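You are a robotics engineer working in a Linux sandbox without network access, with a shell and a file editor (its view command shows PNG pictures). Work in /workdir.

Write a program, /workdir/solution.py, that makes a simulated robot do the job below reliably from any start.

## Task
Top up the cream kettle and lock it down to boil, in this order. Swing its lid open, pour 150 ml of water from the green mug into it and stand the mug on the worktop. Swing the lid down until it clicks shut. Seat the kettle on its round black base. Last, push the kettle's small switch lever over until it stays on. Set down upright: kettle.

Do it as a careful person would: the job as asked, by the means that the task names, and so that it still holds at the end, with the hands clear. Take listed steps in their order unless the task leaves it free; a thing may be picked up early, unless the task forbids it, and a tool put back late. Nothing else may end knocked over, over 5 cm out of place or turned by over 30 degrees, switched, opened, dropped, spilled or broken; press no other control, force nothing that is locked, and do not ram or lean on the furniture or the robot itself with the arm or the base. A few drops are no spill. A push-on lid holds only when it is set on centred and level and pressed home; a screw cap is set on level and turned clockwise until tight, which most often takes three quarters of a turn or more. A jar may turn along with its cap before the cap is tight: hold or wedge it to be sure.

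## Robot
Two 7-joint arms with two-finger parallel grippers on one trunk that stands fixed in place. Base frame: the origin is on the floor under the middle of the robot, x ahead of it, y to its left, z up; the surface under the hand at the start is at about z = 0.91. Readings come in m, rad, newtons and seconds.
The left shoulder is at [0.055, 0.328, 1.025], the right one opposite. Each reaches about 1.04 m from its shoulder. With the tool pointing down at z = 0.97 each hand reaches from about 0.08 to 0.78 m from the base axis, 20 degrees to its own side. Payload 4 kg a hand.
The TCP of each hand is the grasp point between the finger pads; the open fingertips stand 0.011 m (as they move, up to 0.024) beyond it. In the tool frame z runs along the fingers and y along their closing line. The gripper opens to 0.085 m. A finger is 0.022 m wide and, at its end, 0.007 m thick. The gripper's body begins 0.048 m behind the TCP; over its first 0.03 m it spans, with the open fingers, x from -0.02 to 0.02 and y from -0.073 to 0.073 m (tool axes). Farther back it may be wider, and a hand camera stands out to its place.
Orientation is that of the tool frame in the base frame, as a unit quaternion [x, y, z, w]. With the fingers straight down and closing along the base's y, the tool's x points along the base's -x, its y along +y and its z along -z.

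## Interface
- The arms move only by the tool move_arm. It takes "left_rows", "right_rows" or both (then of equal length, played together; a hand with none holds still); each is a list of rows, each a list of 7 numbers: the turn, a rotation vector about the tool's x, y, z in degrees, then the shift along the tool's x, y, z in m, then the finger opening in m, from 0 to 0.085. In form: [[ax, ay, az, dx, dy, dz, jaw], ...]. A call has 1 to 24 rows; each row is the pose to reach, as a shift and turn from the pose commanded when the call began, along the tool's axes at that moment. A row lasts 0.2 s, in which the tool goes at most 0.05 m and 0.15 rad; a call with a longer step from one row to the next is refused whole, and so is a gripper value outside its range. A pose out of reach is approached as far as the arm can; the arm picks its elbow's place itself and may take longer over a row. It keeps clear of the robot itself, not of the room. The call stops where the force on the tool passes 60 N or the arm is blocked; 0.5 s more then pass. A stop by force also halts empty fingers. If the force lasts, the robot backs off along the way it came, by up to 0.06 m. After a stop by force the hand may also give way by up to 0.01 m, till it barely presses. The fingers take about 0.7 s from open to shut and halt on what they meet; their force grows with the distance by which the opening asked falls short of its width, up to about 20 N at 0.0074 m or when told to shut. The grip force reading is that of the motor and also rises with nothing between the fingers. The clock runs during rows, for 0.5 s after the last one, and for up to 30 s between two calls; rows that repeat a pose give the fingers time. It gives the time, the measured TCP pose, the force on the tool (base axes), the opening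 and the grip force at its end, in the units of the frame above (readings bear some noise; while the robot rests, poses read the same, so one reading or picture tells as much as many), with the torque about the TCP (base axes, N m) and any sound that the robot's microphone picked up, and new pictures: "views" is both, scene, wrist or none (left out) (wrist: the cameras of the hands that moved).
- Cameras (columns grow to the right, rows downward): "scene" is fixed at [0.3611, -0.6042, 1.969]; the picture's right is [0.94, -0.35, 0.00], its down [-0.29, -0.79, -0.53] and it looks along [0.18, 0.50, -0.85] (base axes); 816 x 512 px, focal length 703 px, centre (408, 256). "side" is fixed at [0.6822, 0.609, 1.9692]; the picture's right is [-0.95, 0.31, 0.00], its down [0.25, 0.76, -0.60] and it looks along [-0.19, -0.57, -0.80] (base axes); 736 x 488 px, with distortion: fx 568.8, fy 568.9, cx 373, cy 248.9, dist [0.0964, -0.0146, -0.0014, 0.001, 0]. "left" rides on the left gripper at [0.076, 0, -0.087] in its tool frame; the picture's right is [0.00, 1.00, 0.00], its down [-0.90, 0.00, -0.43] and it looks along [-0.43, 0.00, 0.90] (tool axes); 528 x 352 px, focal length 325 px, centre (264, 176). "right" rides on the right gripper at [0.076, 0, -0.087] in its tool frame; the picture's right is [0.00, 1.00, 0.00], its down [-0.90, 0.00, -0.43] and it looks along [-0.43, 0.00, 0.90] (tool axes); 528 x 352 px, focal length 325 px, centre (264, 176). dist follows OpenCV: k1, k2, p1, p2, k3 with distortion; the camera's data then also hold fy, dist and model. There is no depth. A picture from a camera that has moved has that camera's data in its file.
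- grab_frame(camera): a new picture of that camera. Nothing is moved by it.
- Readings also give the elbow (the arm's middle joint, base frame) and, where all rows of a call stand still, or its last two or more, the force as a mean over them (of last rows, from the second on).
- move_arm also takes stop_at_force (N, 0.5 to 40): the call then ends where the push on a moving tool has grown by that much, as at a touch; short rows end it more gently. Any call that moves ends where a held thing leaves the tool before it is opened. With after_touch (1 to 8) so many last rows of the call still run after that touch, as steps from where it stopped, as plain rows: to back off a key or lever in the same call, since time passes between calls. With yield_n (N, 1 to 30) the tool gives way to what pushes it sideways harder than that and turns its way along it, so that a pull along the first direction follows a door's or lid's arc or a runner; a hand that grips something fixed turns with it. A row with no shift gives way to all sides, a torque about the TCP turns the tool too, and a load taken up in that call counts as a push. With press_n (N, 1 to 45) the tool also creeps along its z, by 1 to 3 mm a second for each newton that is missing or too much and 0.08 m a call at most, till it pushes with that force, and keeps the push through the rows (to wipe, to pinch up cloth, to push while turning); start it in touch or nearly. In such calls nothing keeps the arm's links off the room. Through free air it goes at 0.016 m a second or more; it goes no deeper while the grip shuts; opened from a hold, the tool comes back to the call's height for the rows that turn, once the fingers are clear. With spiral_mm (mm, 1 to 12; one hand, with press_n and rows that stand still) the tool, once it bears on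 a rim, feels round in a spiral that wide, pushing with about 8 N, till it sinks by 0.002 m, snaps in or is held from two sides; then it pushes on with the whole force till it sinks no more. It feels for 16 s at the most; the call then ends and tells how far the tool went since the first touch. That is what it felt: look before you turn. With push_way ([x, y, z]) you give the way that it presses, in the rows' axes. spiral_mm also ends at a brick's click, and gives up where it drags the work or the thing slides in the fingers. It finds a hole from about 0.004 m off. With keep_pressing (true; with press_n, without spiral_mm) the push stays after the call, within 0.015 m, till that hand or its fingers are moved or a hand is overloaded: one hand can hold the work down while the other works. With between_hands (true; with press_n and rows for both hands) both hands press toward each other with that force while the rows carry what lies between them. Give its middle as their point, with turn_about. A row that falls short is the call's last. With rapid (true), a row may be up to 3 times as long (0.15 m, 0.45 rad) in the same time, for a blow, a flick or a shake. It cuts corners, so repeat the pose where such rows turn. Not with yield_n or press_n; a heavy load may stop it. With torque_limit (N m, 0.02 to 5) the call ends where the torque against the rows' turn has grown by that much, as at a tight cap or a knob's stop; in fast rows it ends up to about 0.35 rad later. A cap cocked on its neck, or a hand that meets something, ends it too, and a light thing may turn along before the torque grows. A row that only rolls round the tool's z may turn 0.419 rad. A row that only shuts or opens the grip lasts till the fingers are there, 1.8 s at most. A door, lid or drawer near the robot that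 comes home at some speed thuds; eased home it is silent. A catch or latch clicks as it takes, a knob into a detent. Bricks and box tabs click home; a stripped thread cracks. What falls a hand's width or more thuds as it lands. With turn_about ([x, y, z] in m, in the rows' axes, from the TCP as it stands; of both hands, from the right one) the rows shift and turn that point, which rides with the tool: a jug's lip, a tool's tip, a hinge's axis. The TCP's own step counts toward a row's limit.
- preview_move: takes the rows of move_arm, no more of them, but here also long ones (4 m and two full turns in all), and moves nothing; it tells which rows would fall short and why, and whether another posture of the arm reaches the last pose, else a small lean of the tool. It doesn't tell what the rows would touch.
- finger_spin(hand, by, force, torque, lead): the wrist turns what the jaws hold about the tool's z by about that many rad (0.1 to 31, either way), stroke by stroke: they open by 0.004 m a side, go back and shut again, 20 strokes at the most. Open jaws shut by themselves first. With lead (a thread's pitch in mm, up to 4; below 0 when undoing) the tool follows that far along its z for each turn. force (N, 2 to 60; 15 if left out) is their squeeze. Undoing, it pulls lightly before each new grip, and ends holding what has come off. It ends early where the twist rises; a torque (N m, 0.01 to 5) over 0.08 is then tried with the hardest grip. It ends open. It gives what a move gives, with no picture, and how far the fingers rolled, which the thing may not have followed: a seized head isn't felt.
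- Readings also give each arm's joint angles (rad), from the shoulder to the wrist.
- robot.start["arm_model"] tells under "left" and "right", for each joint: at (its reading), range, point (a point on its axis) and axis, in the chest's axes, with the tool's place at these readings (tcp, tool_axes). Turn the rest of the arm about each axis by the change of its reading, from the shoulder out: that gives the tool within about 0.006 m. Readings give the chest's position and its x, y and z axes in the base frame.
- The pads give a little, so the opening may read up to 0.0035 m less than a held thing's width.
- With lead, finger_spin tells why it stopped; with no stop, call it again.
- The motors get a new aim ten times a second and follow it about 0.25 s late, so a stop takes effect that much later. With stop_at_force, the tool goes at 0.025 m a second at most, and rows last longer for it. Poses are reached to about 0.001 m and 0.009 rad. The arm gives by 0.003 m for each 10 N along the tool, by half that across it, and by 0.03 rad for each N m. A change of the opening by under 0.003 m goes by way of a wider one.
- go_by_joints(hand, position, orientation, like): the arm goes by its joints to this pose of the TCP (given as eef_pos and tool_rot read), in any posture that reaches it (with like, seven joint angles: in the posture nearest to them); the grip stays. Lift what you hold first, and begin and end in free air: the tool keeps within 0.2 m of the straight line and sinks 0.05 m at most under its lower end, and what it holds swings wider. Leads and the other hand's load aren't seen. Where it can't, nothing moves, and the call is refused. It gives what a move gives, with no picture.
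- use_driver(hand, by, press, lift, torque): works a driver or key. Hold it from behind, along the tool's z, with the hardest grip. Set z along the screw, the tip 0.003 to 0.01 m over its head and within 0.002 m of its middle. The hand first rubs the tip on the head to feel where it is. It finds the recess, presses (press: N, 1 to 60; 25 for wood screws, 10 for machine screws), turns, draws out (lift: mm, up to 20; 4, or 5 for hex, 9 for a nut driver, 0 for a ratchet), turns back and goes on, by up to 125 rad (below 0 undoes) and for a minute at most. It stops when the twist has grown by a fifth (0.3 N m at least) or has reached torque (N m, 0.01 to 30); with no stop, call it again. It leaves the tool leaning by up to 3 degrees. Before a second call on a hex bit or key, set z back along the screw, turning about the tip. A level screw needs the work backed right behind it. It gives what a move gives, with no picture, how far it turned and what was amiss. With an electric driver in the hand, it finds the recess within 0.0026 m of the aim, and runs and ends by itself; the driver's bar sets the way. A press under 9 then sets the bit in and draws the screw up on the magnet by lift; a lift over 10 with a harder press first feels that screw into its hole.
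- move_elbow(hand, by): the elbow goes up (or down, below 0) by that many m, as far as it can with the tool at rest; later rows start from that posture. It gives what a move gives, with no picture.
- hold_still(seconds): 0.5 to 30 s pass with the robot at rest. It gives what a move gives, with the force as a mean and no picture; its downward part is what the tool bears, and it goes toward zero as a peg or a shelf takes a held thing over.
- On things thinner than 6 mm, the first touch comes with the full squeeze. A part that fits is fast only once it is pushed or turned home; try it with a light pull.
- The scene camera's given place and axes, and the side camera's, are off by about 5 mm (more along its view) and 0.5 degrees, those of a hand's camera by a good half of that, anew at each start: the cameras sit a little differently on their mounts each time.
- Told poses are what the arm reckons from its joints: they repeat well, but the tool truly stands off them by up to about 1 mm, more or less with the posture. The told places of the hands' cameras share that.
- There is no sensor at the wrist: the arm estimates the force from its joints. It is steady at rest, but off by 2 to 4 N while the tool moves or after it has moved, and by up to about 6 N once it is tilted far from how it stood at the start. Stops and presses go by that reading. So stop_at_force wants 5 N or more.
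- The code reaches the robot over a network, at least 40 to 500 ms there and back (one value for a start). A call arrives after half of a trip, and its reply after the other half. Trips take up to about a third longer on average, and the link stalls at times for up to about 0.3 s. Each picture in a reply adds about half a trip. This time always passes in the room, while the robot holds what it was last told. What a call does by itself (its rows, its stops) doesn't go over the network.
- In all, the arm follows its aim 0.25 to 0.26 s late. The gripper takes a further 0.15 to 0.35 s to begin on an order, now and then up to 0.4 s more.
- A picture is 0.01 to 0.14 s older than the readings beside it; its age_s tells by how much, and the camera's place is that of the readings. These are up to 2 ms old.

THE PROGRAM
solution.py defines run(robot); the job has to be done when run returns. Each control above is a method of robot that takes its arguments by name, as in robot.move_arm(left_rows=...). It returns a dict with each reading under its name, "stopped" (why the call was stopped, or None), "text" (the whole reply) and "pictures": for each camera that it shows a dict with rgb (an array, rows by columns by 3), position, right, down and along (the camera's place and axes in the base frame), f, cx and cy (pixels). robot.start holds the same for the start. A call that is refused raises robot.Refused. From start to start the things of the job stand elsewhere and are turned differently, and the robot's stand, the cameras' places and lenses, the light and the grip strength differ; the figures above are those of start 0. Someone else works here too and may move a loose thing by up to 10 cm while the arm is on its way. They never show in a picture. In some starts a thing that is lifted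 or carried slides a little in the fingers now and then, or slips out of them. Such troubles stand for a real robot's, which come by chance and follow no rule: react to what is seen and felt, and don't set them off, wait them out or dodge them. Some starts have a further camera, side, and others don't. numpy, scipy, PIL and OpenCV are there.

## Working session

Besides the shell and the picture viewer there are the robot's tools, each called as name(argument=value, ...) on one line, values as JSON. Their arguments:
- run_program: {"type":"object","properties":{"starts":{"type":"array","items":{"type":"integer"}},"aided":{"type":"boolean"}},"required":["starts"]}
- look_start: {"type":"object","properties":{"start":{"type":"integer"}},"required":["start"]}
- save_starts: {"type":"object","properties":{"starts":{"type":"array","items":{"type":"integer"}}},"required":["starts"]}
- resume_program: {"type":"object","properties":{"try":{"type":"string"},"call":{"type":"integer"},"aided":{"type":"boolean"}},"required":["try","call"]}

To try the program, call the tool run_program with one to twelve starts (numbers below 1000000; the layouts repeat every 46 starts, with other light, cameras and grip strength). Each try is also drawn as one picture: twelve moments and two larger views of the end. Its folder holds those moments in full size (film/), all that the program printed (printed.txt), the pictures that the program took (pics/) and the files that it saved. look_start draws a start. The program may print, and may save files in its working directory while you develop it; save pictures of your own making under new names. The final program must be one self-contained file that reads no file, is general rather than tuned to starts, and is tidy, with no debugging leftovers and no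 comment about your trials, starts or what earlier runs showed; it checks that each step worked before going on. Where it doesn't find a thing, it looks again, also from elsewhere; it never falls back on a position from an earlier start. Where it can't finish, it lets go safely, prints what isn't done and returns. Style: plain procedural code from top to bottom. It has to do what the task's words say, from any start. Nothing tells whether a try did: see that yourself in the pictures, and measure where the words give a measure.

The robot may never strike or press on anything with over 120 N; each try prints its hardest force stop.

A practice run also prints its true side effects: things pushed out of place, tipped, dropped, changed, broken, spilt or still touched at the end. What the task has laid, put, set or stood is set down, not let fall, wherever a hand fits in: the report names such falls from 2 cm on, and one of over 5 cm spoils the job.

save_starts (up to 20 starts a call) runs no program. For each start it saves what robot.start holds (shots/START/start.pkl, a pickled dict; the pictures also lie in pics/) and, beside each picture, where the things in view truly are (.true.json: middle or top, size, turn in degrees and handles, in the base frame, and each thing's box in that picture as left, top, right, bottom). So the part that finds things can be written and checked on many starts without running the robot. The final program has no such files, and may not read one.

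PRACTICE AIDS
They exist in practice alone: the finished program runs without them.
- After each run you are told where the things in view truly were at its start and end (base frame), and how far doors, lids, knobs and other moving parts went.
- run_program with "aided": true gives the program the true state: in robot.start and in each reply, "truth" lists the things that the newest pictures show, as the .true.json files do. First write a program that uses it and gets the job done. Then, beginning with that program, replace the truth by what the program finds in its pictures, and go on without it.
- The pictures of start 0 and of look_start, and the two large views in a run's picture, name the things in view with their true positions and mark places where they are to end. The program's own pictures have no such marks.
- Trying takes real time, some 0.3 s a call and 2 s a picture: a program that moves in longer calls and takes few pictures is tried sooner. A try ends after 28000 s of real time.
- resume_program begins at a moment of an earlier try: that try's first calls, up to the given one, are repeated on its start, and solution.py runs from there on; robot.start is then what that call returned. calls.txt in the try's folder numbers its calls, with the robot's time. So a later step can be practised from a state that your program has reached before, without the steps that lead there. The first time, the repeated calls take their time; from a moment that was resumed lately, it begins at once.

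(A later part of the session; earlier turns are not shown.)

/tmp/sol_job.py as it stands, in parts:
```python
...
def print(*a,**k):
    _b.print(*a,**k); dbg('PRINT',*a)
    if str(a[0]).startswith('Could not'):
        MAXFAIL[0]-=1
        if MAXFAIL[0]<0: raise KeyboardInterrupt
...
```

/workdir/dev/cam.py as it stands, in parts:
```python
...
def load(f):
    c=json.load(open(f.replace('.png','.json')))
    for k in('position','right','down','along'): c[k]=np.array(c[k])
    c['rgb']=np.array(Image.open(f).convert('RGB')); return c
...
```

```bash
cd /workdir; cat dev/src/60_plan.py; cat dev/stub.py dev/spyrun.py dev/dbg.py dev/build.sh dev/lg.sh; cat /tmp/p.py
```

```text
# ---------------------------------------------------------------- ways to do each step
# A grip is a tool pose in the frame of the thing that is gripped. Each planner gives the plans that one hand
# can carry out; a path begins with a far and a near place to look from, followed by the grip.

def new_plan(path, cost=0.0, **details):
    return SimpleNamespace(path=path, cost=cost, **details)


def cheapest(plans):
    return min(plans, key=lambda plan: plan.cost, default=new_plan([], np.inf))


def supposing(bot, **things):
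    """The state as it would be if the things named stood as given, or were gone."""
    return changed(bot, things={name: pose for name, pose in {**bot.things, **things}.items() if pose is not None})


def best_plan(bot, planner, *arguments, **things):
    """The cheapest plan of either hand, the other one resting, if the things named stood as given."""
    plans = []
    for hand in HANDS:
        plans += planner(changed(supposing(bot, **things), joints={**bot.rest, hand: bot.joints[hand]}), hand, *arguments)
    return cheapest(plans)


def way_in(pose, distance):
    return [raised(backed(pose, distance + 0.03), 0.06), backed(pose, distance), pose]


def rooms_along(poses, balls, solids):
    return room_for(solids, apply(np.array([poses[0], *in_steps(poses, 0.03, 0.2)]), balls[:, :3]), balls[:, 3])


def passage_cost(poses, balls, solids, room=0.012):
    """What it costs to move a thing through the poses, keeping that much room unless it has less to begin with."""
    rooms = rooms_along(poses, balls, solids)
    spare = rooms.min() - min(room, rooms[0] - 0.004)
    return 2 * np.exp(-spare / 0.02) if spare > 0 else np.inf


def plan_view(bot, hand, target, distance):
    """Hold the hand's camera over a point."""
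    plans = [new_plan([looking_at(target, course, np.radians(pitch), distance)], abs(pitch - 75) / 30)
             for course in degrees_range(0, 330, 30) for pitch in (55, 75)]
    return rate(bot, hand, plans, surroundings(bot, hand), JAW_OPEN)


def plan_lid(bot, hand, first, last):
    """Swing the lid by its knob, which pivots between the finger pads, from one angle to the other."""
    kettle, angles = bot.things["kettle"], np.linspace(first, last, 13)
    plans = []
    for course, shut, opened in itertools.product(degrees_range(0, 330, 30), (64, 90, 116), (64, 90, 116)):
        pitches = np.radians(np.interp(angles, [0, LID_OPEN], [shut, opened]))
        arc = [lid_pose(kettle, angle) @ backed(tool_pose(KNOB, course, pitch), 0.0155)
               for angle, pitch in zip(angles, pitches)]
        plans.append(new_plan(way_in(arc[0], 0.05) + arc[1:-1] + way_in(arc[-1], 0.05)[::-1], 0.3 * abs(np.sin(course))))
    return rate(bot, hand, plans, surroundings(bot, hand, "kettle"), 0.045, kettle_solids(kettle, LID_OPEN))


def plan_slide(bot, hand, goal):
    """Slide and turn the kettle on the worktop by the top of its handle, or draw it nearer by its knob."""
    kettle = bot.things["kettle"]
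    shift, short_way = place(goal) - place(kettle), wrap(yaw_of(goal) - yaw_of(kettle))
    pitches = (30, 50) if bot.lid else (55, 80, 105)
    grips = [(make_pose([0.092, 0, 0.181], AHEAD * np.radians(lean)) @ tool_pose(0 * UP, np.pi, np.radians(pitch), roll),
              abs(lean) / 80 + abs(pitch - 80) / 100)
             for pitch, lean, roll in itertools.product(pitches, (-40, -20, 0, 20, 40), (0, np.pi))]
    if not bot.lid and abs(short_way) < 0.3 and shift @ axis(kettle, 0) < 0:
        grips += [(backed(tool_pose(KNOB, course, np.radians(pitch)), 0.0165), 3.0)
                  for course in degrees_range(-60, 60, 30) for pitch in (50, 64)]
    plans = []
    for turn in short_way + 2 * np.pi * np.array([-1, 0, 1]):
        if abs(turn) < np.radians(220):
            way = np.array([make_pose(place(kettle) + share * shift, UP * (yaw_of(kettle) + share * turn))
                            for share in np.linspace(0, 1, 11)])
            passage = passage_cost(way, kettle_balls(), things_solids(bot, "kettle"))
            plans += [new_plan([*way_in(kettle @ grip, 0.06), *way[1:-1] @ grip, *way_in(goal @ grip, 0.06)[::-1]],
                               cost + passage, thing="kettle", goal=goal) for grip, cost in grips]
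    return rate(bot, hand, plans, surroundings(bot, hand, "kettle"), 0.05)


def mug_grip(course, pitch):
    return tool_pose([0, 0, np.interp(pitch, np.radians([20, 50]), [0.060, 0.074])], course, pitch)


@functools.cache
def courses_past_handle(pitch):
    """The courses along which the open hand can go round the mug's body."""
    return [course for course in degrees_range(-180, 165, 15)
            if rooms_along([backed(mug_grip(course, pitch), back) for back in (0, 0.02, 0.04, 0.06)],
                           hand_balls(JAW_OPEN), mug_solids(np.eye(4))[1:]).min() > 0.005]


def plan_mug_shift(bot, hand, goal):
    """Stand the mug elsewhere, lifting it no higher than it must."""
    mug, plans = bot.things["mug"], []
    cost, lift = min((passage_cost([raised(mug, lift), raised(goal, lift)], mug_balls(), things_solids(bot, "mug")) + number,
                      lift) for number, lift in enumerate((0.015, 0.045)))
    for pitch in np.radians([35, 50, 65, 80]):
        for course in courses_past_handle(pitch):
            grip = mug_grip(course, pitch)
            up, down = ([*way_in(pose @ grip, 0.07), raised(pose @ grip, lift)] for pose in (mug, goal))
            plans.append(new_plan(up + down[::-1], cost, thing="mug", grip=grip, lift=lift, goal=goal))
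    return rate(bot, hand, plans, surroundings(bot, hand, "mug"), JAW_OPEN)


def pouring_pose(kettle, direction, lip_bearing, tilt):
    """The mug tipped in a direction over the lip that lies at a bearing from its handle.

    Both its lip and its foot stay low over the kettle's mouth, since a slow trickle runs down its outside.
    """
    tilts = np.radians([0, 25, 45, 60, 72])
    ahead = np.interp(tilt, tilts, [0.010, 0.014, 0.019, 0.017, 0.019])
    foot = np.interp(tilt, tilts, [0.030, 0.018, 0.007, 0.008, 0.009])
    lip = apply(kettle, UP * (KETTLE_RIM_Z + foot + MUG_HEIGHT * np.cos(tilt))) + ahead * heading(direction)
    return (make_pose(lip, UP * direction) @ make_pose(turn=LEFT * tilt)
            @ make_pose([-MUG_RADIUS, 0, -MUG_HEIGHT], -UP * lip_bearing))


def plan_pour(bot, hand):
    """Take the mug round its body from the side and tip it into the open kettle, between the fingers."""
    mug, kettle = bot.things["mug"], bot.things["kettle"]
    solids = surroundings(bot, hand, "mug", "kettle") + kettle_solids(kettle, LID_OPEN)
    picks, tips, plans = [], [], []
    for course in courses_past_handle(POUR_PITCH):
        grip = mug_grip(course, POUR_PITCH)
        picks.append(new_plan(way_in(mug @ grip, 0.07) + [raised(mug @ grip, MUG_LIFT)], course=course, grip=grip))
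    picks = rate(bot, hand, picks, solids, JAW_OPEN)
    for side, aside in itertools.product(degrees_range(-45, 45, 15), degrees_range(-30, 30, 10)) if picks else ():
        direction = yaw_of(kettle) + side / 2 + aside
        path = [pouring_pose(kettle, direction, side, tilt) @ mug_grip(0, POUR_PITCH)
                for tilt in np.radians([80, 60, 45, 25, 0])]
        tips.append(new_plan(path, direction=direction, side=side))
    tips = [tip for tip in rate(bot, hand, tips, solids, JAW_OPEN)
            if shoulder_strain(bot.arm[hand], tip.path, np.eye(4), MUG_MASS).max() < 0.95]
    for pick, tip in itertools.product(picks, tips):
        lip = pick.course + tip.side
        if abs(wrap(lip)) > np.radians(69):
            plans.append(changed(pick, path=pick.path + tip.path[::-1], direction=tip.direction, lip=lip,
                                 cost=pick.cost + tip.cost + 0.3 * abs(wrap(tip.direction - lip - yaw_of(mug)))))
    in_the_way = things_solids(bot, "mug", "kettle") + lid_solids(kettle, LID_OPEN)
    plans = [changed(plan, cost=passage_cost(plan.path[3:] @ np.linalg.inv(plan.grip), mug_balls(), in_the_way))
             for plan in sorted(plans, key=lambda plan: plan.cost)[:60]]
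    return rate(bot, hand, plans, solids, JAW_OPEN)


def plan_press(bot, hand):
    """Push the lever's paddle down with the tips of the shut fingers."""
    kettle = bot.things["kettle"]
    lever = kettle @ make_pose(turn=UP * LEVER_BEARING)
    plans = []
    for aside, pitch in itertools.product(degrees_range(-90, 90, 30), np.radians([35, 50, 65])):
        tip = tool_pose(LEVER_PADDLE, np.pi + aside, pitch)
        touch = lever @ tip @ make_pose([0.011, 0, -fingertip(0)])
        near = raised(backed(touch, 0.03), 0.015)
        path = [raised(backed(near, 0.05), 0.05), near, raised(touch, 0.012), touch]
        if rooms_along(path, palm_balls(0), kettle_solids(kettle, 0)).min() > 0.012:
            plans.append(new_plan(path, 0.2 * abs(aside) + abs(pitch - np.radians(50))))
    return rate(bot, hand, plans, surroundings(bot, hand, "kettle", "base"), 0, kettle_solids(kettle, 0))


def hook_grip(side, roll):
    """Both fingers through the handle, to be spread; rolled, they bear against the handle's top and the body."""
    rise = HOOK_RISE * roll / HOOK_ROLL
    return make_pose([0.091, 0.005 * side, 0.110 + rise], LEFT * roll) @ pose_along(0 * UP, side * LEFT, AHEAD)


def seat_pose(bot, yaw):
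    return standing(*place(bot.things["base"])[:2], yaw, BASE_SEAT_Z)


def lever_costs(bot):
    """For each way that the kettle may face on its base, how hard the lever is to reach."""
    return {yaw: best_plan(bot, plan_press, kettle=seat_pose(bot, yaw), mug=None).cost
            for yaw in degrees_range(0, 340, 20)}


def carrying_way(bot, yaw, height):
    """The kettle's way to its base at a height over the worktop, straight or bowed round what stands near."""
    kettle, seat, in_the_way = bot.things["kettle"], seat_pose(bot, yaw), things_solids(bot, "kettle", "base")
    seated_body = np.array([[0, 0, 0.025, 0.086], [0, 0, 0.155, 0.078]])
    room = min(0.012, rooms_along([seat], seated_body, in_the_way)[0])
    shift, turn = place(seat) - place(kettle), wrap(yaw - yaw_of(kettle))
    ways = []
    for bow in (0, -0.2, 0.2):
        middle = place(kettle) + 0.6 * shift + bow * np.cross(UP, shift)
        stations = np.array([standing(*at[:2], yaw_of(kettle) + share * turn, height)
                             for at, share in ((place(kettle), 0), (middle, 0.6), (place(seat), 1))])
        ways.append(new_plan(stations, abs(bow) + 4 * height + passage_cost(stations, kettle_balls(), in_the_way, room)))
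        if ways[0].cost < 4 * height + 0.2:
            break
    return cheapest(ways)


def plan_carry(bot, hand, levers):
    """Carry the kettle by its handle to the base, and turn it so that the lever can be reached there."""
    kettle, plans = bot.things["kettle"], []
    yaws = [yaw for yaw in levers if np.isfinite(levers[yaw]) and abs(wrap(yaw - yaw_of(kettle))) < np.radians(150)]
    seats = [seat_pose(bot, yaw) for yaw in yaws]
    for side in (-1, 1):
        slack, bearing_grip = hook_grip(side, 0), hook_grip(side, HOOK_ROLL)
        lifting, *strains = shoulder_strain(bot.arm[hand], [kettle, *seats], slack, KETTLE_MASS)
        if lifting > 0.94 and off_seat(bot, kettle) > BASE_RADIUS:
            continue
        for yaw, seat, strain in zip(yaws, seats, strains):
            for height in [height for height, limit in ((CARRY_HEIGHT, 1.2), (0.125, 0.92)) if strain < limit]:
                way = carrying_way(bot, yaw, height)
                path = [*way_in(kettle @ slack, 0.06), *way.path @ bearing_grip, *way_in(seat @ slack, 0.06)[::-1]]
                plans.append(new_plan(path, way.cost + 0.5 * levers[yaw] + 8 * max(0, strain - 0.92), side=side, yaw=yaw))
    return rate(bot, hand, plans, surroundings(bot, hand, "kettle"), 0.06)


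# ---------------------------------------------------------------- where to put things

def free_spots(bot, name, wished, turn, count):
    """The poses nearest to the wished x, y and yaw at which the kettle or the mug stands free on the worktop."""
    balls, border = (kettle_balls(), 0.11) if name == "kettle" else (mug_balls(), 0.07)
    solids, corner = things_solids(bot, name), np.linalg.inv(bot.things["kitchen"])
    shifts = np.arange(-6, 7) * 0.055
    changes = np.array(list(itertools.product(shifts, shifts, {0, -turn, turn})))
    spots = []
    for change in sorted(changes, key=lambda change: np.linalg.norm(change * [1, 1, 0.2])):
        spot = standing(*(wished + change))
        depth, across, _ = apply(corner, place(spot))
        if depth > border and SINK[0, 1] + border < across < -border and rooms_along([spot], balls, solids)[0] > 0.03:
            spots.append(spot)
        if len(spots) == count:
            break
    return spots


def first_good(options, good):
    """The first option that costs less than good, which grows as the search goes on; else the cheapest."""
    seen = []
    for option in options:
        seen.append(option)
        if cheapest(seen).cost < good + 0.1 * len(seen):
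            break
    return cheapest(seen)


def filling_places(bot, levers, count):
    """Places for the kettle, its present one first, each with the cost of filling it there and carrying it off."""
    for number, kettle in enumerate([bot.things["kettle"], *free_spots(bot, "kettle", HANDY_KETTLE, 0.26, count)]):
        cost = best_plan(bot, plan_pour, kettle=kettle).cost + (number > 0)
        if np.isfinite(cost):
            cost += best_plan(bot, plan_lid, 0, LID_OPEN, kettle=kettle).cost
            cost += 0.4 * min(best_plan(bot, plan_carry, levers, kettle=kettle).cost, 5)
        yield new_plan([], cost, goal=kettle)


def mug_shifts(bot, levers):
    """Ways to stand the mug where it is easier to pour from, each with the cost of the filling that follows."""
    for spot in free_spots(bot, "mug", HANDY_MUG, 0.4, 30):
        plan = best_plan(bot, plan_mug_shift, spot)
        if plan.cost < 5:
            filling = first_good(filling_places(supposing(bot, mug=spot), levers, 4), 6)
            yield changed(plan, cost=0.3 * plan.cost + 0.7 + filling.cost)


def slides_toward(bot, goal):
    """The slide that brings the kettle to the goal, then those from whose end a second one does."""
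    yield best_plan(bot, plan_slide, goal)
    for spot in free_spots(bot, "kettle", TURNING_PLACE, 0, 6):
        for turn in degrees_range(0, 330, 30):
            stop = standing(*place(spot)[:2], yaw_of(bot.things["kettle"]) + turn)
            plan = best_plan(bot, plan_slide, stop)
            if np.isfinite(plan.cost):
                yield changed(plan, cost=plan.cost + min(best_plan(bot, plan_slide, goal, kettle=stop).cost, 8))


def move_before_filling(bot):
    """The next move of the mug or the kettle that the filling calls for, or None."""
    levers = lever_costs(bot)
    filling = first_good(filling_places(bot, levers, 12), 6)
    if filling.cost > 7:
        shift = first_good(mug_shifts(bot, levers), 7.5)
        if shift.cost < filling.cost:
            return shift
    if filling.goal is not bot.things["kettle"]:
        slide = first_good(slides_toward(bot, filling.goal), 3.5)
        if np.isfinite(slide.cost):
            return slide
    return None


def slides_for_carrying(bot, levers):
    """Slides of the kettle, each with the cost of carrying it to its base afterwards."""
    for spot in free_spots(bot, "kettle", HANDY_KETTLE, 0.4, 24):
        cost = best_plan(bot, plan_carry, levers, kettle=spot, mug=None).cost
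        if np.isfinite(cost):
            hindrance = min(best_plan(bot, plan_carry, levers, kettle=spot).cost - cost, 2)
            slide = best_plan(bot, plan_slide, spot)
            yield changed(slide, cost=cost + 0.4 * (hindrance + slide.cost))


def shifts_for_carrying(bot, levers):
    """Shifts of the mug, each with the cost of carrying the kettle to its base afterwards."""
    mug = bot.things["mug"]
    for spot in free_spots(bot, "mug", (*place(mug)[:2], yaw_of(mug)), 0, 120)[3::3]:
        cost = best_plan(bot, plan_carry, levers, mug=spot).cost
        if np.isfinite(cost):
            shift = best_plan(bot, plan_mug_shift, spot)
            yield changed(shift, cost=cost + 0.4 * shift.cost)


def move_before_carrying(bot):
    """The next move of the kettle or the mug that the carrying calls for, or None."""
    levers = lever_costs(bot)
    at_once, unhindered = (best_plan(bot, plan_carry, levers, mug=mug).cost for mug in (bot.things["mug"], None))
    if unhindered > 4:
        slide = first_good(slides_for_carrying(bot, levers), 3.6)
        if slide.cost < unhindered - 0.3:
            return slide
    if at_once > max(4, unhindered + 1):
        shift = first_good(shifts_for_carrying(bot, levers), unhindered + 0.9)
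        if shift.cost < at_once:
            return shift
    return None
# ---- development only: vision by truth
_sys.path.insert(0,'/workdir/dev')
def off_seat(bot,k): return np.linalg.norm((place(k)-place(bot.things['base']))[:2])
def _state(bot):
    bot.lid=LID_OPEN*(TRUTH['kettle lid']['now']>40); bot.lever=LEVER_ON*(TRUTH.get('kettle switch',{'now':0})['now']>7)
    dbg('    K',show(true_kettle()),'lid',TRUTH['kettle lid']['now'],'sw',TRUTH.get('kettle switch',{}).get('now'),'M',TRUTH['mug']['centre'],TRUTH['mug']['yaw'],TRUTH['mug']['tilt'])
def survey(bot):
    for c in bot.cameras: bot.robot.grab_frame(camera=c)
    T=true_things()
    for k in T:
        if k in bot.things and gap_between(T[k],bot.things[k])[0]>0.012: bot.seen_close.discard(k); dbg('    moved',k)
    bot.things=T; _state(bot)
def look(bot,hand,name):
    bot.robot.grab_frame(camera=hand); bot.things[name]=true_things()[name]; bot.seen_close.add(name); _state(bot)
def watch(bot,name):
    for c in bot.cameras: bot.robot.grab_frame(camera=c)
    if gap_between(true_things()[name],bot.things[name])[0]>0.012: raise Setback('moved')
def gauge(bot,hand,grip):
    import level
    c=dict(bot.robot.grab_frame(camera=hand)['pictures'][hand])
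    for k in('position','right','down','along'): c[k]=np.array(c[k])
    M=bot.tool[hand]@np.linalg.inv(grip)
    p,z,x,e,e2,im=level.fit(c,apply(M,UP*0.095)); w=(0.089+z)*np.pi*0.035**2*1e6
    dbg('    gauge',p[:3]-apply(M,UP*0.095),np.degrees(p[3:]),'ml',w,x,'truth',TRUTH['mug']['centre'],TRUTH['mug']['tilt'],'exp',apply(M,[0.019,0,0.0475]))
    return grip,w
_run=run; _wake=wake; PRESET={}; MAXFAIL=[2]
def wake(robot):
    bot=_wake(robot); vars(bot).update(PRESET); return bot
def print(*a,**k):
    _b.print(*a,**k); dbg('PRINT',*a)
    if str(a[0]).startswith('Could not'):
        MAXFAIL[0]-=1
        if MAXFAIL[0]<0: raise KeyboardInterrupt
def run(robot):
    try: _run(Spy(robot))
    except KeyboardInterrupt: _b.print('dev abort')
# ---- development only
import builtins as _b, time as _time, pickle as _pickle, sys as _sys
_log=open('log.txt','w')
np.set_printoptions(suppress=True,precision=4,linewidth=200)
def dbg(*a): _b.print(*a,file=_log,flush=True)
TRUTH={}
def _things(r):
    for t in r.get('truth',None) or []:
        TRUTH[t['name']+(' top' if 'top' in t else '')]=t
class Spy:
    def __init__(s,robot):
        s.r=robot; s.start=dict(robot.start); s.t0=_time.time()
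        if 'arm_model' not in s.start: dbg('no arm model'); s.start['arm_model']=_pickle.load(open('/workdir/shots/0/start.pkl','rb'))['arm_model']
        s.Refused=robot.Refused; s.n=0; s.hs=HANDS; _things(robot.start); s.last=robot.start
    def __getattr__(s,name):
        def call(**k):
            who=[]; f=_sys._getframe(1)
            while f and f.f_code.co_name!='run': who.append(f.f_code.co_name); f=f.f_back
            who=[w for w in who if w not in('play','glide','travel','go_to','<listcomp>','<genexpr>')][:2]
            try: r=getattr(s.r,name)(**k)
            except s.Refused as e: dbg('  REFUSED',name,who,e); raise
            s.n+=1; _things(r)
            if 't' in r:
                s.last=r
                hs=[k['hand']] if 'hand' in k else [h for h in HANDS if h+'_rows' in k] or s.hs
                s.hs=hs
                extra=[l for l in r['text'].split('\n') if not l.startswith(('left_','right_','chest','t:','left joints','right joints','stops so','hardest'))]
                for h in hs:
                    dbg(f"  #{s.n} {r['t']} ({_time.time()-s.t0:.0f}) {name[:2]} {'<'.join(who)} {h[0]}",r[h+'_eef_pos'],'F',r.get(h+'_mean force',r[h+'_ft_force']),'T',r[h+'_wrist_torque'],'w',r[h+'_gripper_width'],r[h+'_finger_force'],*(['dq',np.abs(np.array(k['like'])-r[h+'_joint angles']).max().round(2)] if 'like' in k else []),'q',np.round(r[h+'_joint angles'],2).tolist(),*extra)
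            return r
        return call
KP=np.array([[0.0315,0,0.098],[0.1251,0,0.113],[0.0616,0,0.199],[0.0359,-0.0625,0.022],[-0.0128,0,0.222]])
def true_kettle():
    T=TRUTH; M=KP.copy(); M[4]=apply(turn_about(HINGE,LEFT*np.radians(T['kettle lid']['now'])),M[4])
    P=np.array([T['kettle']['centre'],T['kettle']['handles'][0],T['kettle lid']['pivot'],T['kettle switch']['pivot'] if 'kettle switch' in T else [0,0,0],T['kettle lid']['handles'][0]])
    if abs(np.linalg.norm(P[3]-P[0])-np.linalg.norm(M[3]-M[0]))>0.0015 or abs(np.linalg.norm(P[3]-P[1])-np.linalg.norm(M[3]-M[1]))>0.0015: P=P[[0,1,2,4]];M=M[[0,1,2,4]]
    R=Rotation.align_vectors(P-P.mean(0),M-M.mean(0))[0]
    if T['kettle']['tilt']==0: R=Rotation.from_euler('z',R.as_euler('ZYX')[0])
    return make_pose(P.mean(0)-R.apply(M.mean(0)),R.as_rotvec())
def show(pose): return f"{place(pose).round(4)} ypr {Rotation.from_matrix(pose[:3,:3]).as_euler('ZYX',degrees=True).round(1)}"
def true_things():
    T=TRUTH; m=T['mug']; y=np.radians(m['yaw']); c=np.array(m['centre'])-0.019*heading(y)
    C=np.array(T['microwave power dial']['centre'])-[0.36,0.527,0]+[0.228,0.3785,0]
    mill=T['pepper mill']['centre'] if 'pepper mill' in T else C+[0.52,-0.388,0]
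    return dict(kettle=true_kettle(),mug=standing(c[0],c[1],y),base=standing(*T['kettle base top']['top'][:2]),kitchen=standing(C[0],C[1]),mill=standing(*mill[:2]))
def preload(s):
    import json
    for c in['left','right','side','scene']: _things(dict(truth=json.load(open(f'/workdir/shots/{s}/pics/000_{c}.true.json'))['things']))
#!/bin/bash
# build.sh [extra dev files...]  : concatenates dev/src/*.py (+ extras) into solution.py
cd /workdir; python3 - "$@" <<'P'
import sys,glob
parts=[open(f).read().strip('\n') for f in sorted(glob.glob('dev/src/*.py'))+sys.argv[1:]]
open('solution.py','w').write('\n\n\n'.join(parts)+'\n')
P
python3 -m py_compile solution.py
#!/bin/bash
# lg.sh [run dir] [width]: compact log without travel
d=${1:-$(ls -d /workdir/runs/* | tail -1)}
sed -e 's/ q \[[^]]*\]//; s/ T \[[^]]*\]//; s/; the commanded pose is now the measured one//' $d/log.txt | tr -s ' ' | sed -z 's/\n K / K /g' | grep -v " go swing.* dq 0\.[01][0-9]*$" | cut -c1-${2:-230}
preload(13); PRESET.update(poured=150,clicks=1,seen_close={'base'}); TRIES=3; MAXFAIL[0]=0
```

```bash
cd /workdir; tail -40 runs/017_start13/calls.txt | cut -c1-200; ls runs/017_start13; cat runs/017_start13/printed.txt | tail -30 | cut -c1-250
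```

```text
95 224.3 s grab_frame
96 227.5 s move_arm
97 229.2 s move_arm
98 234.5 s move_arm
99 236.3 s move_arm
100 238.2 s move_arm
101 241.0 s move_arm
102 241.4 s grab_frame
103 248.1 s go_by_joints
104 251.0 s move_arm
105 255.6 s go_by_joints
106 256.0 s grab_frame
107 259.4 s move_arm
108 263.0 s go_by_joints
109 266.1 s go_by_joints
110 269.0 s go_by_joints
111 269.3 s grab_frame
112 273.1 s move_arm
113 273.7 s grab_frame
114 277.2 s move_arm
115 278.6 s move_arm
116 280.1 s move_arm
117 282.8 s move_arm
118 287.4 s go_by_joints
119 291.9 s go_by_joints
120 296.4 s move_arm
121 301.0 s go_by_joints
122 301.3 s grab_frame
123 306.0 s move_arm
124 306.3 s grab_frame
125 309.7 s move_arm
126 311.9 s move_arm
127 316.7 s move_arm
128 318.1 s move_arm
129 320.9 s move_arm
130 326.1 s go_by_joints
131 330.9 s move_arm
132 335.2 s move_arm
133 339.3 s move_arm
134 343.3 s move_arm
calls.txt
film
film.png
log.txt
pics
printed.txt
solution.py
Could not seat the kettle: the left arm found no free way
dev abort
```

```bash
cd /workdir; dev/lg.sh runs/017_start13 200 | tail -25; dev/build.sh dev/dbg.py dev/stub.py dev/spyrun.py /tmp/p.py
```

```text
 #1 280.1 (2) mo set_jaw<let_go l [0.5973, -0.3586, 1.0198] F [-1.38, -0.06, 0.14] w 0.0601 0.1
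 #2 282.8 (6) mo let_go<stand_back l [0.5125, -0.3278, 1.0796] F [1.4, -0.2, 0.3] w 0.0601 0.0
 #4 291.9 (17) go swing<swing l [0.407, 0.4405, 1.3415] F [-0.7, -1.5, 0.5] w 0.0601 0.1 dq 0.04 K [ 0.6331 -0.2633 0.91 ] ypr [-117.1 0. 0. ] lid -0.0 sw 0.0 M [0.544, 0.192, 0.957] 39.0 0
 #5 296.4 (25) mo set_jaw<begin r [0.4066, -0.4402, 1.3416] F [-1.22, -1.09, 3.16] w 0.0503 0.0
 #6 301.0 (30) go swing<begin r [0.5572, -0.3454, 1.2338] F [-2.4, 0.1, 1.6] w 0.0503 0.0 dq 0.02 K [ 0.6331 -0.2633 0.91 ] ypr [-117.1 0. 0. ] lid -0.0 sw 0.0 M [0.544, 0.192, 0.957] 39.0 0
 #8 306.0 (37) mo feel<reach r [0.5686, -0.3456, 1.146] F [-2.4, -0.7, 3.1] w 0.0503 0.1 K [ 0.6331 -0.2633 0.91 ] ypr [-117.1 0. 0. ] lid -0.0 sw 0.0 M [0.544, 0.192, 0.957] 39.0 0
 #10 309.7 (43) mo feel<reach r [0.5915, -0.3455, 1.0906] F [-3.7, -0.8, 3.4] w 0.0503 0.1
 #11 311.9 (46) mo set_jaw<pinch r [0.5911, -0.3456, 1.0908] F [-3.57, -0.96, 3.32] w 0.0242 30.2
 #12 316.7 (56) mo slide_kettle<rearrange r [0.4377, -0.2242, 1.0906] F [3.2, -2.9, 2.3] w 0.0242 29.8
 #13 318.1 (58) mo set_jaw<let_go r [0.4377, -0.2242, 1.0906] F [2.41, -2.36, 2.54] w 0.0507 0.1
 #14 320.9 (62) mo let_go<stand_back r [0.4036, -0.2213, 1.2339] F [0.6, -0.3, 0.4] w 0.0507 0.1
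 #15 326.1 (68) go swing<rest r [0.4067, -0.4402, 1.3414] F [-1.6, -0.2, 2.8] w 0.0507 0.1 dq 0.04 K [ 0.4853 -0.1458 0.91 ] ypr [-121.6 0. 0. ] lid -0.0 sw 0.0 M [0.544, 0.192, 0.957] 39.0 0
 #16 330.9 (76) mo set_jaw<begin l [0.407, 0.4406, 1.3416] F [1.47, 0.37, 0.65] w 0.0601 0.1
 #17 335.2 (83) mo begin<reach l [0.407, 0.4406, 1.3817] F [2.0, -0.1, -1.3] w 0.0601 0.1
 #18 339.3 (90) mo begin<reach l [0.4069, 0.4404, 1.4216] F [1.4, 0.2, -2.0] w 0.0601 0.1
 #19 343.3 (97) mo begin<reach l [0.4073, 0.4397, 1.4618] F [0.6, 0.2, -1.2] w 0.0601 0.0
PRINT Could not seat the kettle: the left arm found no free way
```

resume_program(try="017_start13", call=130, aided=true)

```text
start 13: the program ran to its end; ended at 411 s after 28 calls; force stops 0; side effects: none; picture: runs/018_start13/film.png
truly, at the start (base frame, m): kettle lid middle [0.623, -0.276, 1.109], turned to -0.0 degrees (shut 0.0, open 82.0); mug middle [0.447, 0.22, 0.957], turned 132.0 degrees; kettle middle [0.613, -0.302, 1.008], turned -111.0 degrees; left kitchen unit worktop top [0.588, -0.097, 0.91], turned -90.0 degrees; kettle base top [0.642, 0.0, 0.927], turned -64.0 degrees; kettle switch middle [0.514, -0.29, 0.932], turned to -0.0 degrees (shut 0.0, open 14.0); microwave power dial middle [0.41, 0.427, 1.044], turned to 180.0 degrees (shut 0.0, open 180.0); microwave timer dial middle [0.41, 0.427, 0.947], turned to 0.0 degrees (shut 0.0, open 300.0); microwave door middle [0.438, 0.656, 0.991], turned to 0.0 degrees (shut 0.0, open 100.0)
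truly, at the end (base frame, m): kettle lid middle [0.649, -0.027, 1.131], turned to -0.0 degrees (shut 0.0, open 82.0); mug middle [0.544, 0.192, 0.957], turned 39.0 degrees; kettle middle [0.642, -0.044, 1.028], turned -101.0 degrees; left kitchen unit worktop top [0.588, -0.097, 0.91], turned -90.0 degrees; kettle base top [0.649, 0.001, 0.927], turned -62.0 degrees; kettle switch middle [0.543, -0.039, 0.943], turned to 14.0 degrees (shut 0.0, open 14.0); microwave power dial middle [0.41, 0.427, 1.044], turned to 180.0 degrees (shut 0.0, open 180.0); microwave timer dial middle [0.41, 0.427, 0.947], turned to 0.0 degrees (shut 0.0, open 300.0); microwave door middle [0.438, 0.656, 0.991], turned to 0.0 degrees (shut 0.0, open 100.0)
truly, parts that move: kettle lid turns from 0 (shut) to 82 (open) degrees: -0 at the start, -0 to -0 on the way, -0 at the end; kettle switch turns from 0 (shut) to 14 (open) degrees: -0 at the start, -0 to 14 on the way, 14 at the end; microwave power dial turns from 0 (shut) to 180 (open) degrees: 180 at the start, 180 to 180 on the way, 180 at the end; microwave timer dial turns from 0 (shut) to 300 (open) degrees: 0 at the start, 0 to 0 on the way, 0 at the end; microwave door turns from 0 (shut) to 100 (open) degrees: 0 at the start, 0 to 0 on the way, 0 at the end
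Done, with 150 ml poured.
```

```bash
cd /workdir; dev/lg.sh runs/018_start13 230 | tail -32
```

```text
 K [ 0.4853 -0.1458 0.91 ] ypr [-121.6 0. 0. ] lid -0.0 sw 0.0 M [0.544, 0.192, 0.957] 39.0 0
 #1 330.9 (9) mo set_jaw<begin l [0.4073, 0.4406, 1.3416] F [1.47, 0.38, 0.66] w 0.0601 0.1
 #3 342.0 (25) go swing<begin l [0.365, -0.1791, 1.0806] F [-0.1, -0.3, 0.4] w 0.0601 0.0 dq 0.01 K [ 0.4853 -0.1458 0.91 ] ypr [-121.6 0. 0. ] lid -0.0 sw 0.0 M [0.544, 0.192, 0.957] 39.0 0
 #5 346.1 (31) mo feel<reach l [0.391, -0.1942, 1.0194] F [-0.5, 0.4, 2.4] w 0.0601 0.1 K [ 0.4853 -0.1458 0.91 ] ypr [-121.6 0. 0. ] lid -0.0 sw 0.0 M [0.544, 0.192, 0.957] 39.0 0
 #7 349.8 (37) mo feel<reach l [0.4422, -0.2258, 1.0199] F [-0.5, -0.1, 1.0] w 0.0601 0.2
 #8 351.3 (39) mo set_jaw<seat_kettle l [0.442, -0.2258, 1.0204] F [-0.17, -0.12, 1.3] w 0.0846 0.0
 #9 355.3 (47) mo seat_kettle l [0.4422, -0.2264, 1.0609] F [-0.5, -0.6, -13.8] w 0.0842 0.0
 #10 359.5 (59) mo seat_kettle l [0.6314, -0.0905, 1.0613] F [-0.9, -1.8, -11.6] w 0.0842 0.1
 #11 360.6 (62) mo seat_kettle l [0.6311, -0.0907, 1.0612] F [0.17, -1.49, -11.39] w 0.0842 0.0
 #12 364.1 (71) mo seat_kettle l [0.6306, -0.0908, 1.0368] F [1.5, -1.2, 0.1] w 0.085 0.0
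 #13 365.9 (76) mo set_jaw<let_go l [0.6311, -0.0904, 1.037] F [0.58, -0.89, -0.03] w 0.0605 0.2
 #14 368.5 (82) mo let_go<seat_kettle l [0.5424, -0.0746, 1.0963] F [0.7, -1.4, 0.4] w 0.0601 0.1 K [ 0.6462 -0.0023 0.9339] ypr [-100.9 6. -1.8] lid -0.0 sw 0.0 M [0.544, 0.192, 0.957] 39.0 0
 #18 380.8 (99) go swing<swing l [0.4072, 0.4403, 1.3413] F [0.4, -1.5, 0.0] w 0.0601 0.1 dq 0.01 K [ 0.6462 -0.0023 0.9339] ypr [-100.9 6. -1.8] lid -0.0 sw 0.0 M [0.544, 0.192, 0.957] 39.0 0
 #19 382.8 (101) mo set_jaw<begin r [0.4066, -0.4407, 1.3414] F [-1.65, -1.25, 3.67] w 0.0 24.0
 #20 388.3 (110) go swing<begin r [0.4953, -0.0916, 1.106] F [-2.1, -2.1, 3.0] w 0.0 23.7 dq 0.12 K [ 0.6462 -0.0023 0.9339] ypr [-100.9 6. -1.8] lid -0.0 sw 0.0 M [0.544, 0.192, 0.957] 39.0 0
 #22 393.6 (121) mo feel<reach r [0.5125, -0.0573, 1.0188] F [1.5, -2.7, 5.0] w 0.0 24.1 K [ 0.6462 -0.0023 0.9339] ypr [-100.9 6. -1.8] lid -0.0 sw 0.0 M [0.544, 0.192, 0.957] 39.0 0
 #24 396.4 (126) mo feel<reach r [0.5308, -0.0483, 0.9944] F [-0.3, -2.4, 2.6] w 0.0 24.0
 #25 400.5 (135) mo feel<switch_on r [0.5313, -0.0479, 0.9705] F [-2.6, -1.4, 4.9] w 0.0 19.7 heard: click stopped in row 15 (right hand): the force on the tool changed by as much as was asked; the commanded pose now lies on the r
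 #26 403.9 (142) mo switch_on r [0.4832, -0.0716, 1.1065] F [-1.0, -1.7, 2.8] w 0.0 24.6 K [ 0.6471 -0.0026 0.9338] ypr [-101.3 6. -1.8] lid -0.0 sw 14.0 M [0.544, 0.192, 0.957] 39.0 0
 #28 410.4 (154) go swing<rest r [0.4071, -0.4403, 1.3415] F [0.6, 1.1, 1.7] w 0.0 23.6 dq 0.04 K [ 0.6471 -0.0026 0.9338] ypr [-101.3 6. -1.8] lid -0.0 sw 14.0 M [0.544, 0.192, 0.957] 39.0 0
PRINT Done, with 150 ml poured.
```

View /workdir/runs/018_start13/film.png

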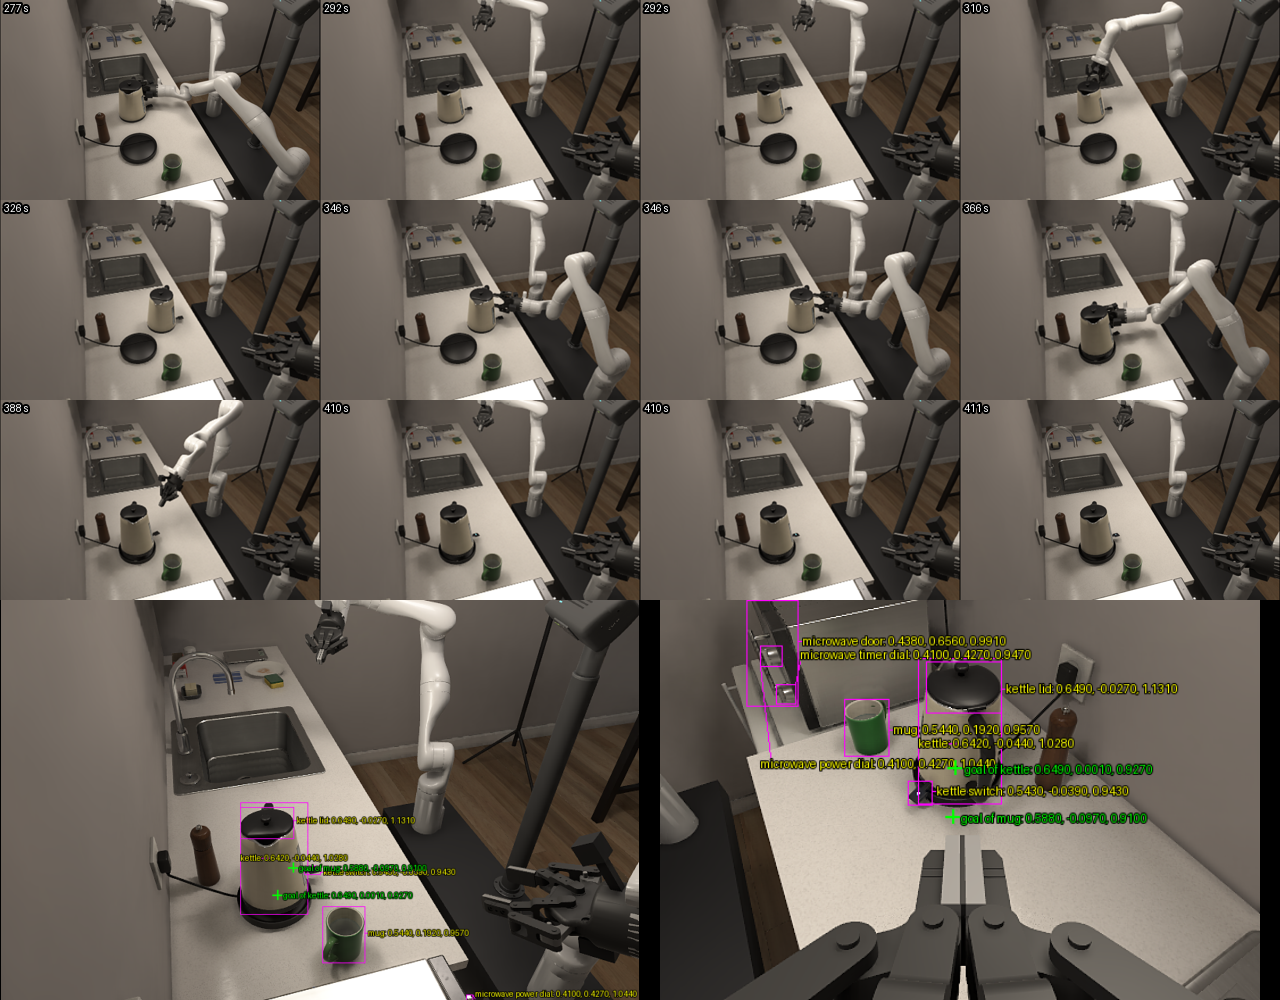

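```bash
cd /workdir; ls runs/018_start13/pics runs/018_start13/film runs/013_start13/pics | head -90; cat runs/018_start13/calls.txt | tail -30
```

```text
runs/013_start13/pics:
121_right.json
121_right.png
123_right.json
123_right.png
132_right.json
132_right.png
137_left.json
137_left.png
142_left.json
142_left.png
145_left.json
145_left.png
163_left.json
163_left.png
165_left.json
165_left.png

runs/018_start13/film:
00_277s.png
01_292s.png
02_292s.png
03_310s.png
04_326s.png
05_346s.png
06_346s.png
07_366s.png
08_388s.png
09_410s.png
10_410s.png
11_411s.png

runs/018_start13/pics:
173_left.json
173_left.png
176_left.json
176_left.png
186_left.json
186_left.png
193_right.json
193_right.png
195_right.json
195_right.png
199_right.json
199_right.png
129 320.9 s move_arm
130 326.1 s go_by_joints
131 330.9 s move_arm
132 336.0 s go_by_joints
133 342.0 s go_by_joints
134 342.3 s grab_frame
135 346.1 s move_arm
136 346.4 s grab_frame
137 349.8 s move_arm
138 351.3 s move_arm
139 355.3 s move_arm
140 359.5 s move_arm
141 360.6 s move_arm
142 364.1 s move_arm
143 365.9 s move_arm
144 368.5 s move_arm
145 368.9 s grab_frame
146 371.8 s go_by_joints
147 376.3 s go_by_joints
148 380.8 s go_by_joints
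149 382.8 s move_arm
150 388.3 s go_by_joints
151 388.6 s grab_frame
152 393.6 s move_arm
153 394.0 s grab_frame
154 396.4 s move_arm
155 400.5 s move_arm
156 403.9 s move_arm
157 404.3 s grab_frame
158 410.4 s go_by_joints
```

```bash
cd /workdir; cat dev/mont.py | head -20; python3 - <<'P'
import cv2,numpy as np
fs=['runs/018_start13/pics/186_left.png','runs/018_start13/pics/193_right.png','runs/018_start13/pics/195_right.png','runs/018_start13/pics/199_right.png','runs/013_start13/pics/137_left.png','runs/018_start13/pics/176_left.png']
ims=[cv2.imread(f) for f in fs]
ims=[(255*(i/255.)**0.55).astype(np.uint8) for i in ims]
m=np.vstack([np.hstack(ims[:3]),np.hstack(ims[3:])])
cv2.imwrite('view/a.png',m)
P
```

```text
import sys
from PIL import Image, ImageDraw
def mont(files,out,cols=3,scale=1.0):
    ims=[Image.open(f).convert('RGB') if isinstance(f,str) else Image.fromarray(f) for f in files]
    ims=[i.resize((int(i.width*scale),int(i.height*scale)),Image.LANCZOS) for i in ims]
    w=max(i.width for i in ims);h=max(i.height for i in ims)
    M=Image.new('RGB',(w*cols,h*((len(ims)+cols-1)//cols)))
    for k,i in enumerate(ims):
        if isinstance(files[k],str): ImageDraw.Draw(i).text((3,3),files[k].split('/')[-1],fill=(255,255,0))
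        M.paste(i,(w*(k%cols),h*(k//cols)))
    M.save(out)
if __name__=='__main__':
    mont(sys.argv[4:],sys.argv[1],int(sys.argv[2]),float(sys.argv[3]))
```

View /workdir/view/a.png

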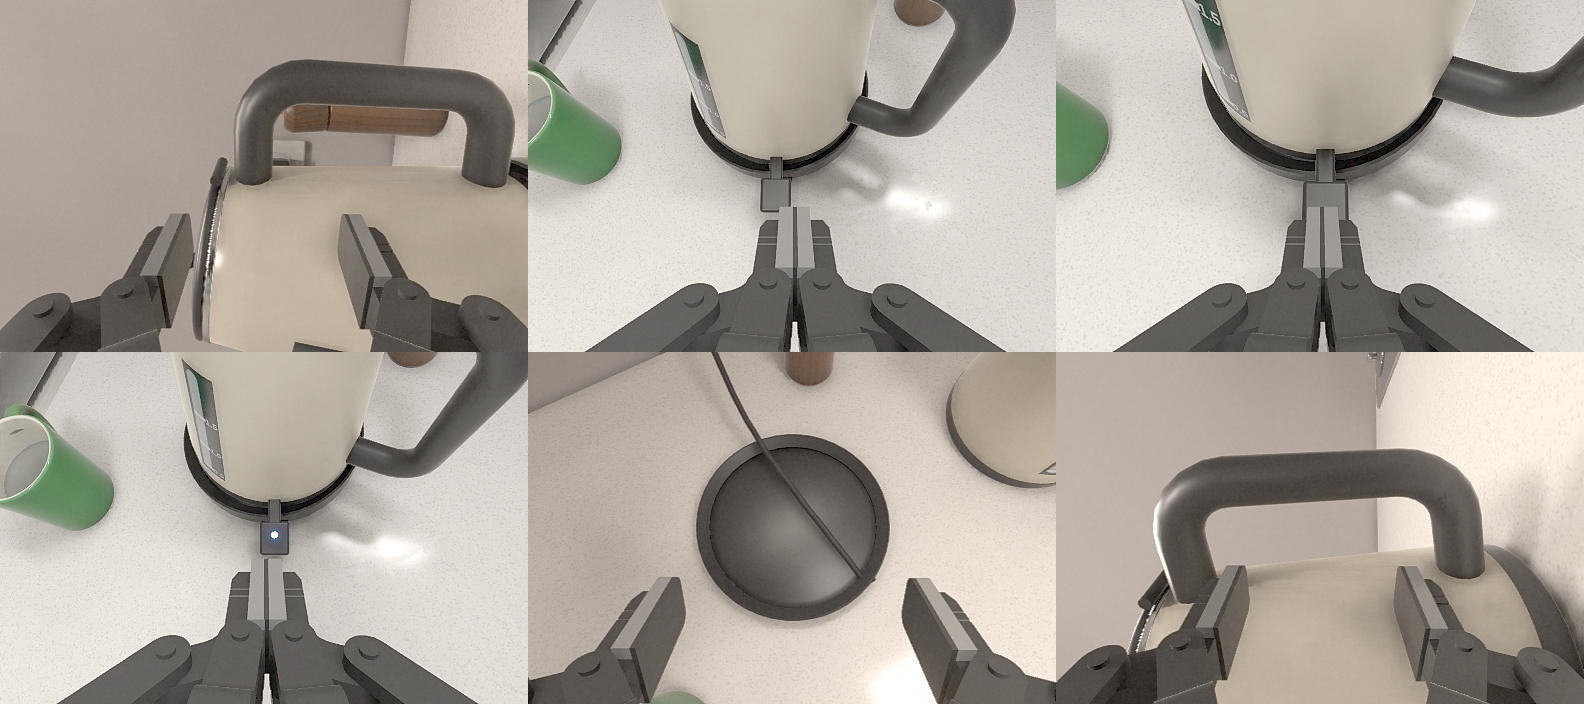

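```bash
cd /workdir; cat dev/cam.py | head -30; python3 - <<'P'
import json
for s in (0,13):
  for t in json.load(open(f'shots/{s}/pics/000_scene.true.json'))['things']:
    if 'kettle' in t['name'] or 'lead' in t['name'] or 'cord' in t['name'] or 'plug' in t['name']: print(t)
P
python3 - <<'P'
import cv2,numpy as np,json,os
tiles=[]
for s in range(36):
    best=None
    for c in ('scene','side','left','right'):
        f=f'/workdir/shots/{s}/pics/000_{c}.true.json'
        if not os.path.exists(f): continue
        for t in json.load(open(f))['things']:
            if t['name']=='kettle base' and 'top' in t:
                b=t['box']; im=cv2.imread(f.replace('.true.json','.png'))
                if b[0]>0 and b[1]>0 and b[2]<im.shape[1]-1 and b[3]<im.shape[0]-1:
                    a=(b[2]-b[0])*(b[3]-b[1])
                    if best is None or a>best[0]: best=(a,b,im,t['yaw'])
    if best is None: tiles.append(np.zeros((190,190,3),np.uint8)); continue
    a,b,im,y=best; cx,cy=(b[0]+b[2])/2,(b[1]+b[3])/2; r=max(b[2]-b[0],b[3]-b[1])*1.0
    M=np.array([[95/r,0,95-cx*95/r],[0,95/r,95-cy*95/r]])
    t=cv2.warpAffine(im,M,(190,190),flags=cv2.INTER_CUBIC); t=(255*(t/255.)**0.5).astype(np.uint8)
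    cv2.putText(t,f'{s} y{y:.0f}',(2,14),0,0.5,(0,0,255),1); tiles.append(t)
cv2.imwrite('/workdir/view/a.png',np.vstack([np.hstack(tiles[i:i+9]) for i in range(0,36,9)]))
P
```

```text
import numpy as np, json, cv2
from PIL import Image
def load(f):
    c=json.load(open(f.replace('.png','.json')))
    for k in('position','right','down','along'): c[k]=np.array(c[k])
    c['rgb']=np.array(Image.open(f).convert('RGB')); return c
def project(c,P):
    d=np.asarray(P,float)-c['position']; z=d@c['along']; x=d@c['right']/z; y=d@c['down']/z
    if c.get('dist') is not None:
        k1,k2,p1,p2,k3=c['dist']; r=x*x+y*y; s=1+k1*r+k2*r*r+k3*r**3
        x,y=x*s+2*p1*x*y+p2*(r+2*x*x),y*s+p1*(r+2*y*y)+2*p2*x*y
    return np.stack([c['cx']+c['f']*x,c['cy']+c.get('fy',c['f'])*y],-1)
def ray(c,u,v):
    x,y=(u-c['cx'])/c['f'],(v-c['cy'])/c.get('fy',c['f'])
    if c.get('dist') is not None:
        x,y=cv2.undistortPoints(np.array([[[x,y]]],float),np.eye(3),np.array(c['dist'],float)).ravel()
    return c['along']+x*c['right']+y*c['down']
def onplane(c,u,v,p0,n):
    d=ray(c,u,v); n=np.array(n,float); return c['position']+d*((np.array(p0)-c['position'])@n)/(d@n)
def rectify(c,o,ex,ey,xr,yr,res=3000,grid=0.01):
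    xs=np.arange(xr[0],xr[1],1/res); ys=np.arange(yr[1],yr[0],-1/res)
    P=np.array(o)+xs[None,:,None]*np.array(ex)+ys[:,None,None]*np.array(ey)
    uv=project(c,P).astype(np.float32)-0.5
    im=cv2.remap(c['rgb'],uv[...,0],uv[...,1],cv2.INTER_CUBIC)
    im=(255*(im/255.)**0.7).astype(np.uint8)
    ov=im.copy()
    for g in np.arange(np.ceil(xr[0]/grid),xr[1]/grid):
        u=int(round((g*grid-xr[0])*res)); cv2.line(ov,(u,0),(u,len(ys)),(0,255,255) if g%5 else (255,0,0),1)
    for g in np.arange(np.ceil(yr[0]/grid),yr[1]/grid):
        v=int(round((yr[1]-g*grid)*res)); cv2.line(ov,(0,v),(len(xs),v),(0,255,255) if g%5 else (255,0,0),1)
{'name': 'kettle lid', 'centre': [0.598, -0.155, 1.109], 'handles': [[0.614, -0.152, 1.132]], 'moves': 'turns', 'axis': [0.13, -0.99, 0.0], 'pivot': [0.54, -0.162, 1.109], 'now': -0.0, 'shut_open': [0.0, 82.0], 'box': [415, 239, 501, 312]}
{'name': 'kettle', 'centre': [0.57, -0.158, 1.008], 'size': [0.219, 0.156, 0.196], 'yaw': -172.0, 'tilt': 0, 'foot_top_z': [0.91, 1.106], 'handles': [[0.477, -0.171, 1.023]], 'box': [376, 243, 510, 379]}
{'name': 'kettle base', 'top': [0.575, 0.239, 0.927], 'size': [0.02, 0.02], 'yaw': 69.0}
{'name': 'kettle switch', 'centre': [0.533, -0.066, 0.932], 'handles': [[0.53, -0.062, 0.936]], 'moves': 'turns', 'axis': [-0.79, -0.61, 0.0], 'pivot': [0.557, -0.097, 0.932], 'now': -0.0, 'shut_open': [0.0, 14.0], 'box': [385, 288, 407, 304]}
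{'name': 'kettle base', 'centre': [0.575, 0.239, 0.921], 'size': [0.179, 0.179, 0.023], 'yaw': -111.0, 'tilt': 0, 'foot_top_z': [0.91, 0.933], 'box': [315, 122, 410, 203]}
{'name': 'kettle lid', 'centre': [0.623, -0.276, 1.109], 'handles': [[0.629, -0.261, 1.132]], 'moves': 'turns', 'axis': [0.93, -0.36, 0.0], 'pivot': [0.602, -0.33, 1.109], 'now': -0.0, 'shut_open': [0.0, 82.0], 'box': [303, 201, 360, 233]}
{'name': 'kettle', 'centre': [0.613, -0.302, 1.008], 'size': [0.219, 0.156, 0.196], 'yaw': -111.0, 'tilt': 0, 'foot_top_z': [0.91, 1.106], 'handles': [[0.579, -0.39, 1.023]], 'box': [302, 196, 372, 314]}
{'name': 'kettle base', 'top': [0.642, 0.0, 0.927], 'size': [0.02, 0.02], 'yaw': -64.0}
{'name': 'kettle switch', 'centre': [0.514, -0.29, 0.932], 'handles': [[0.509, -0.291, 0.936]], 'moves': 'turns', 'axis': [0.16, -0.99, 0.0], 'pivot': [0.553, -0.284, 0.932], 'now': -0.0, 'shut_open': [0.0, 14.0], 'box': [371, 266, 390, 276]}Traceback (most recent call last):
  File "<stdin>", line 10, in <module>
KeyError: 'box'
```

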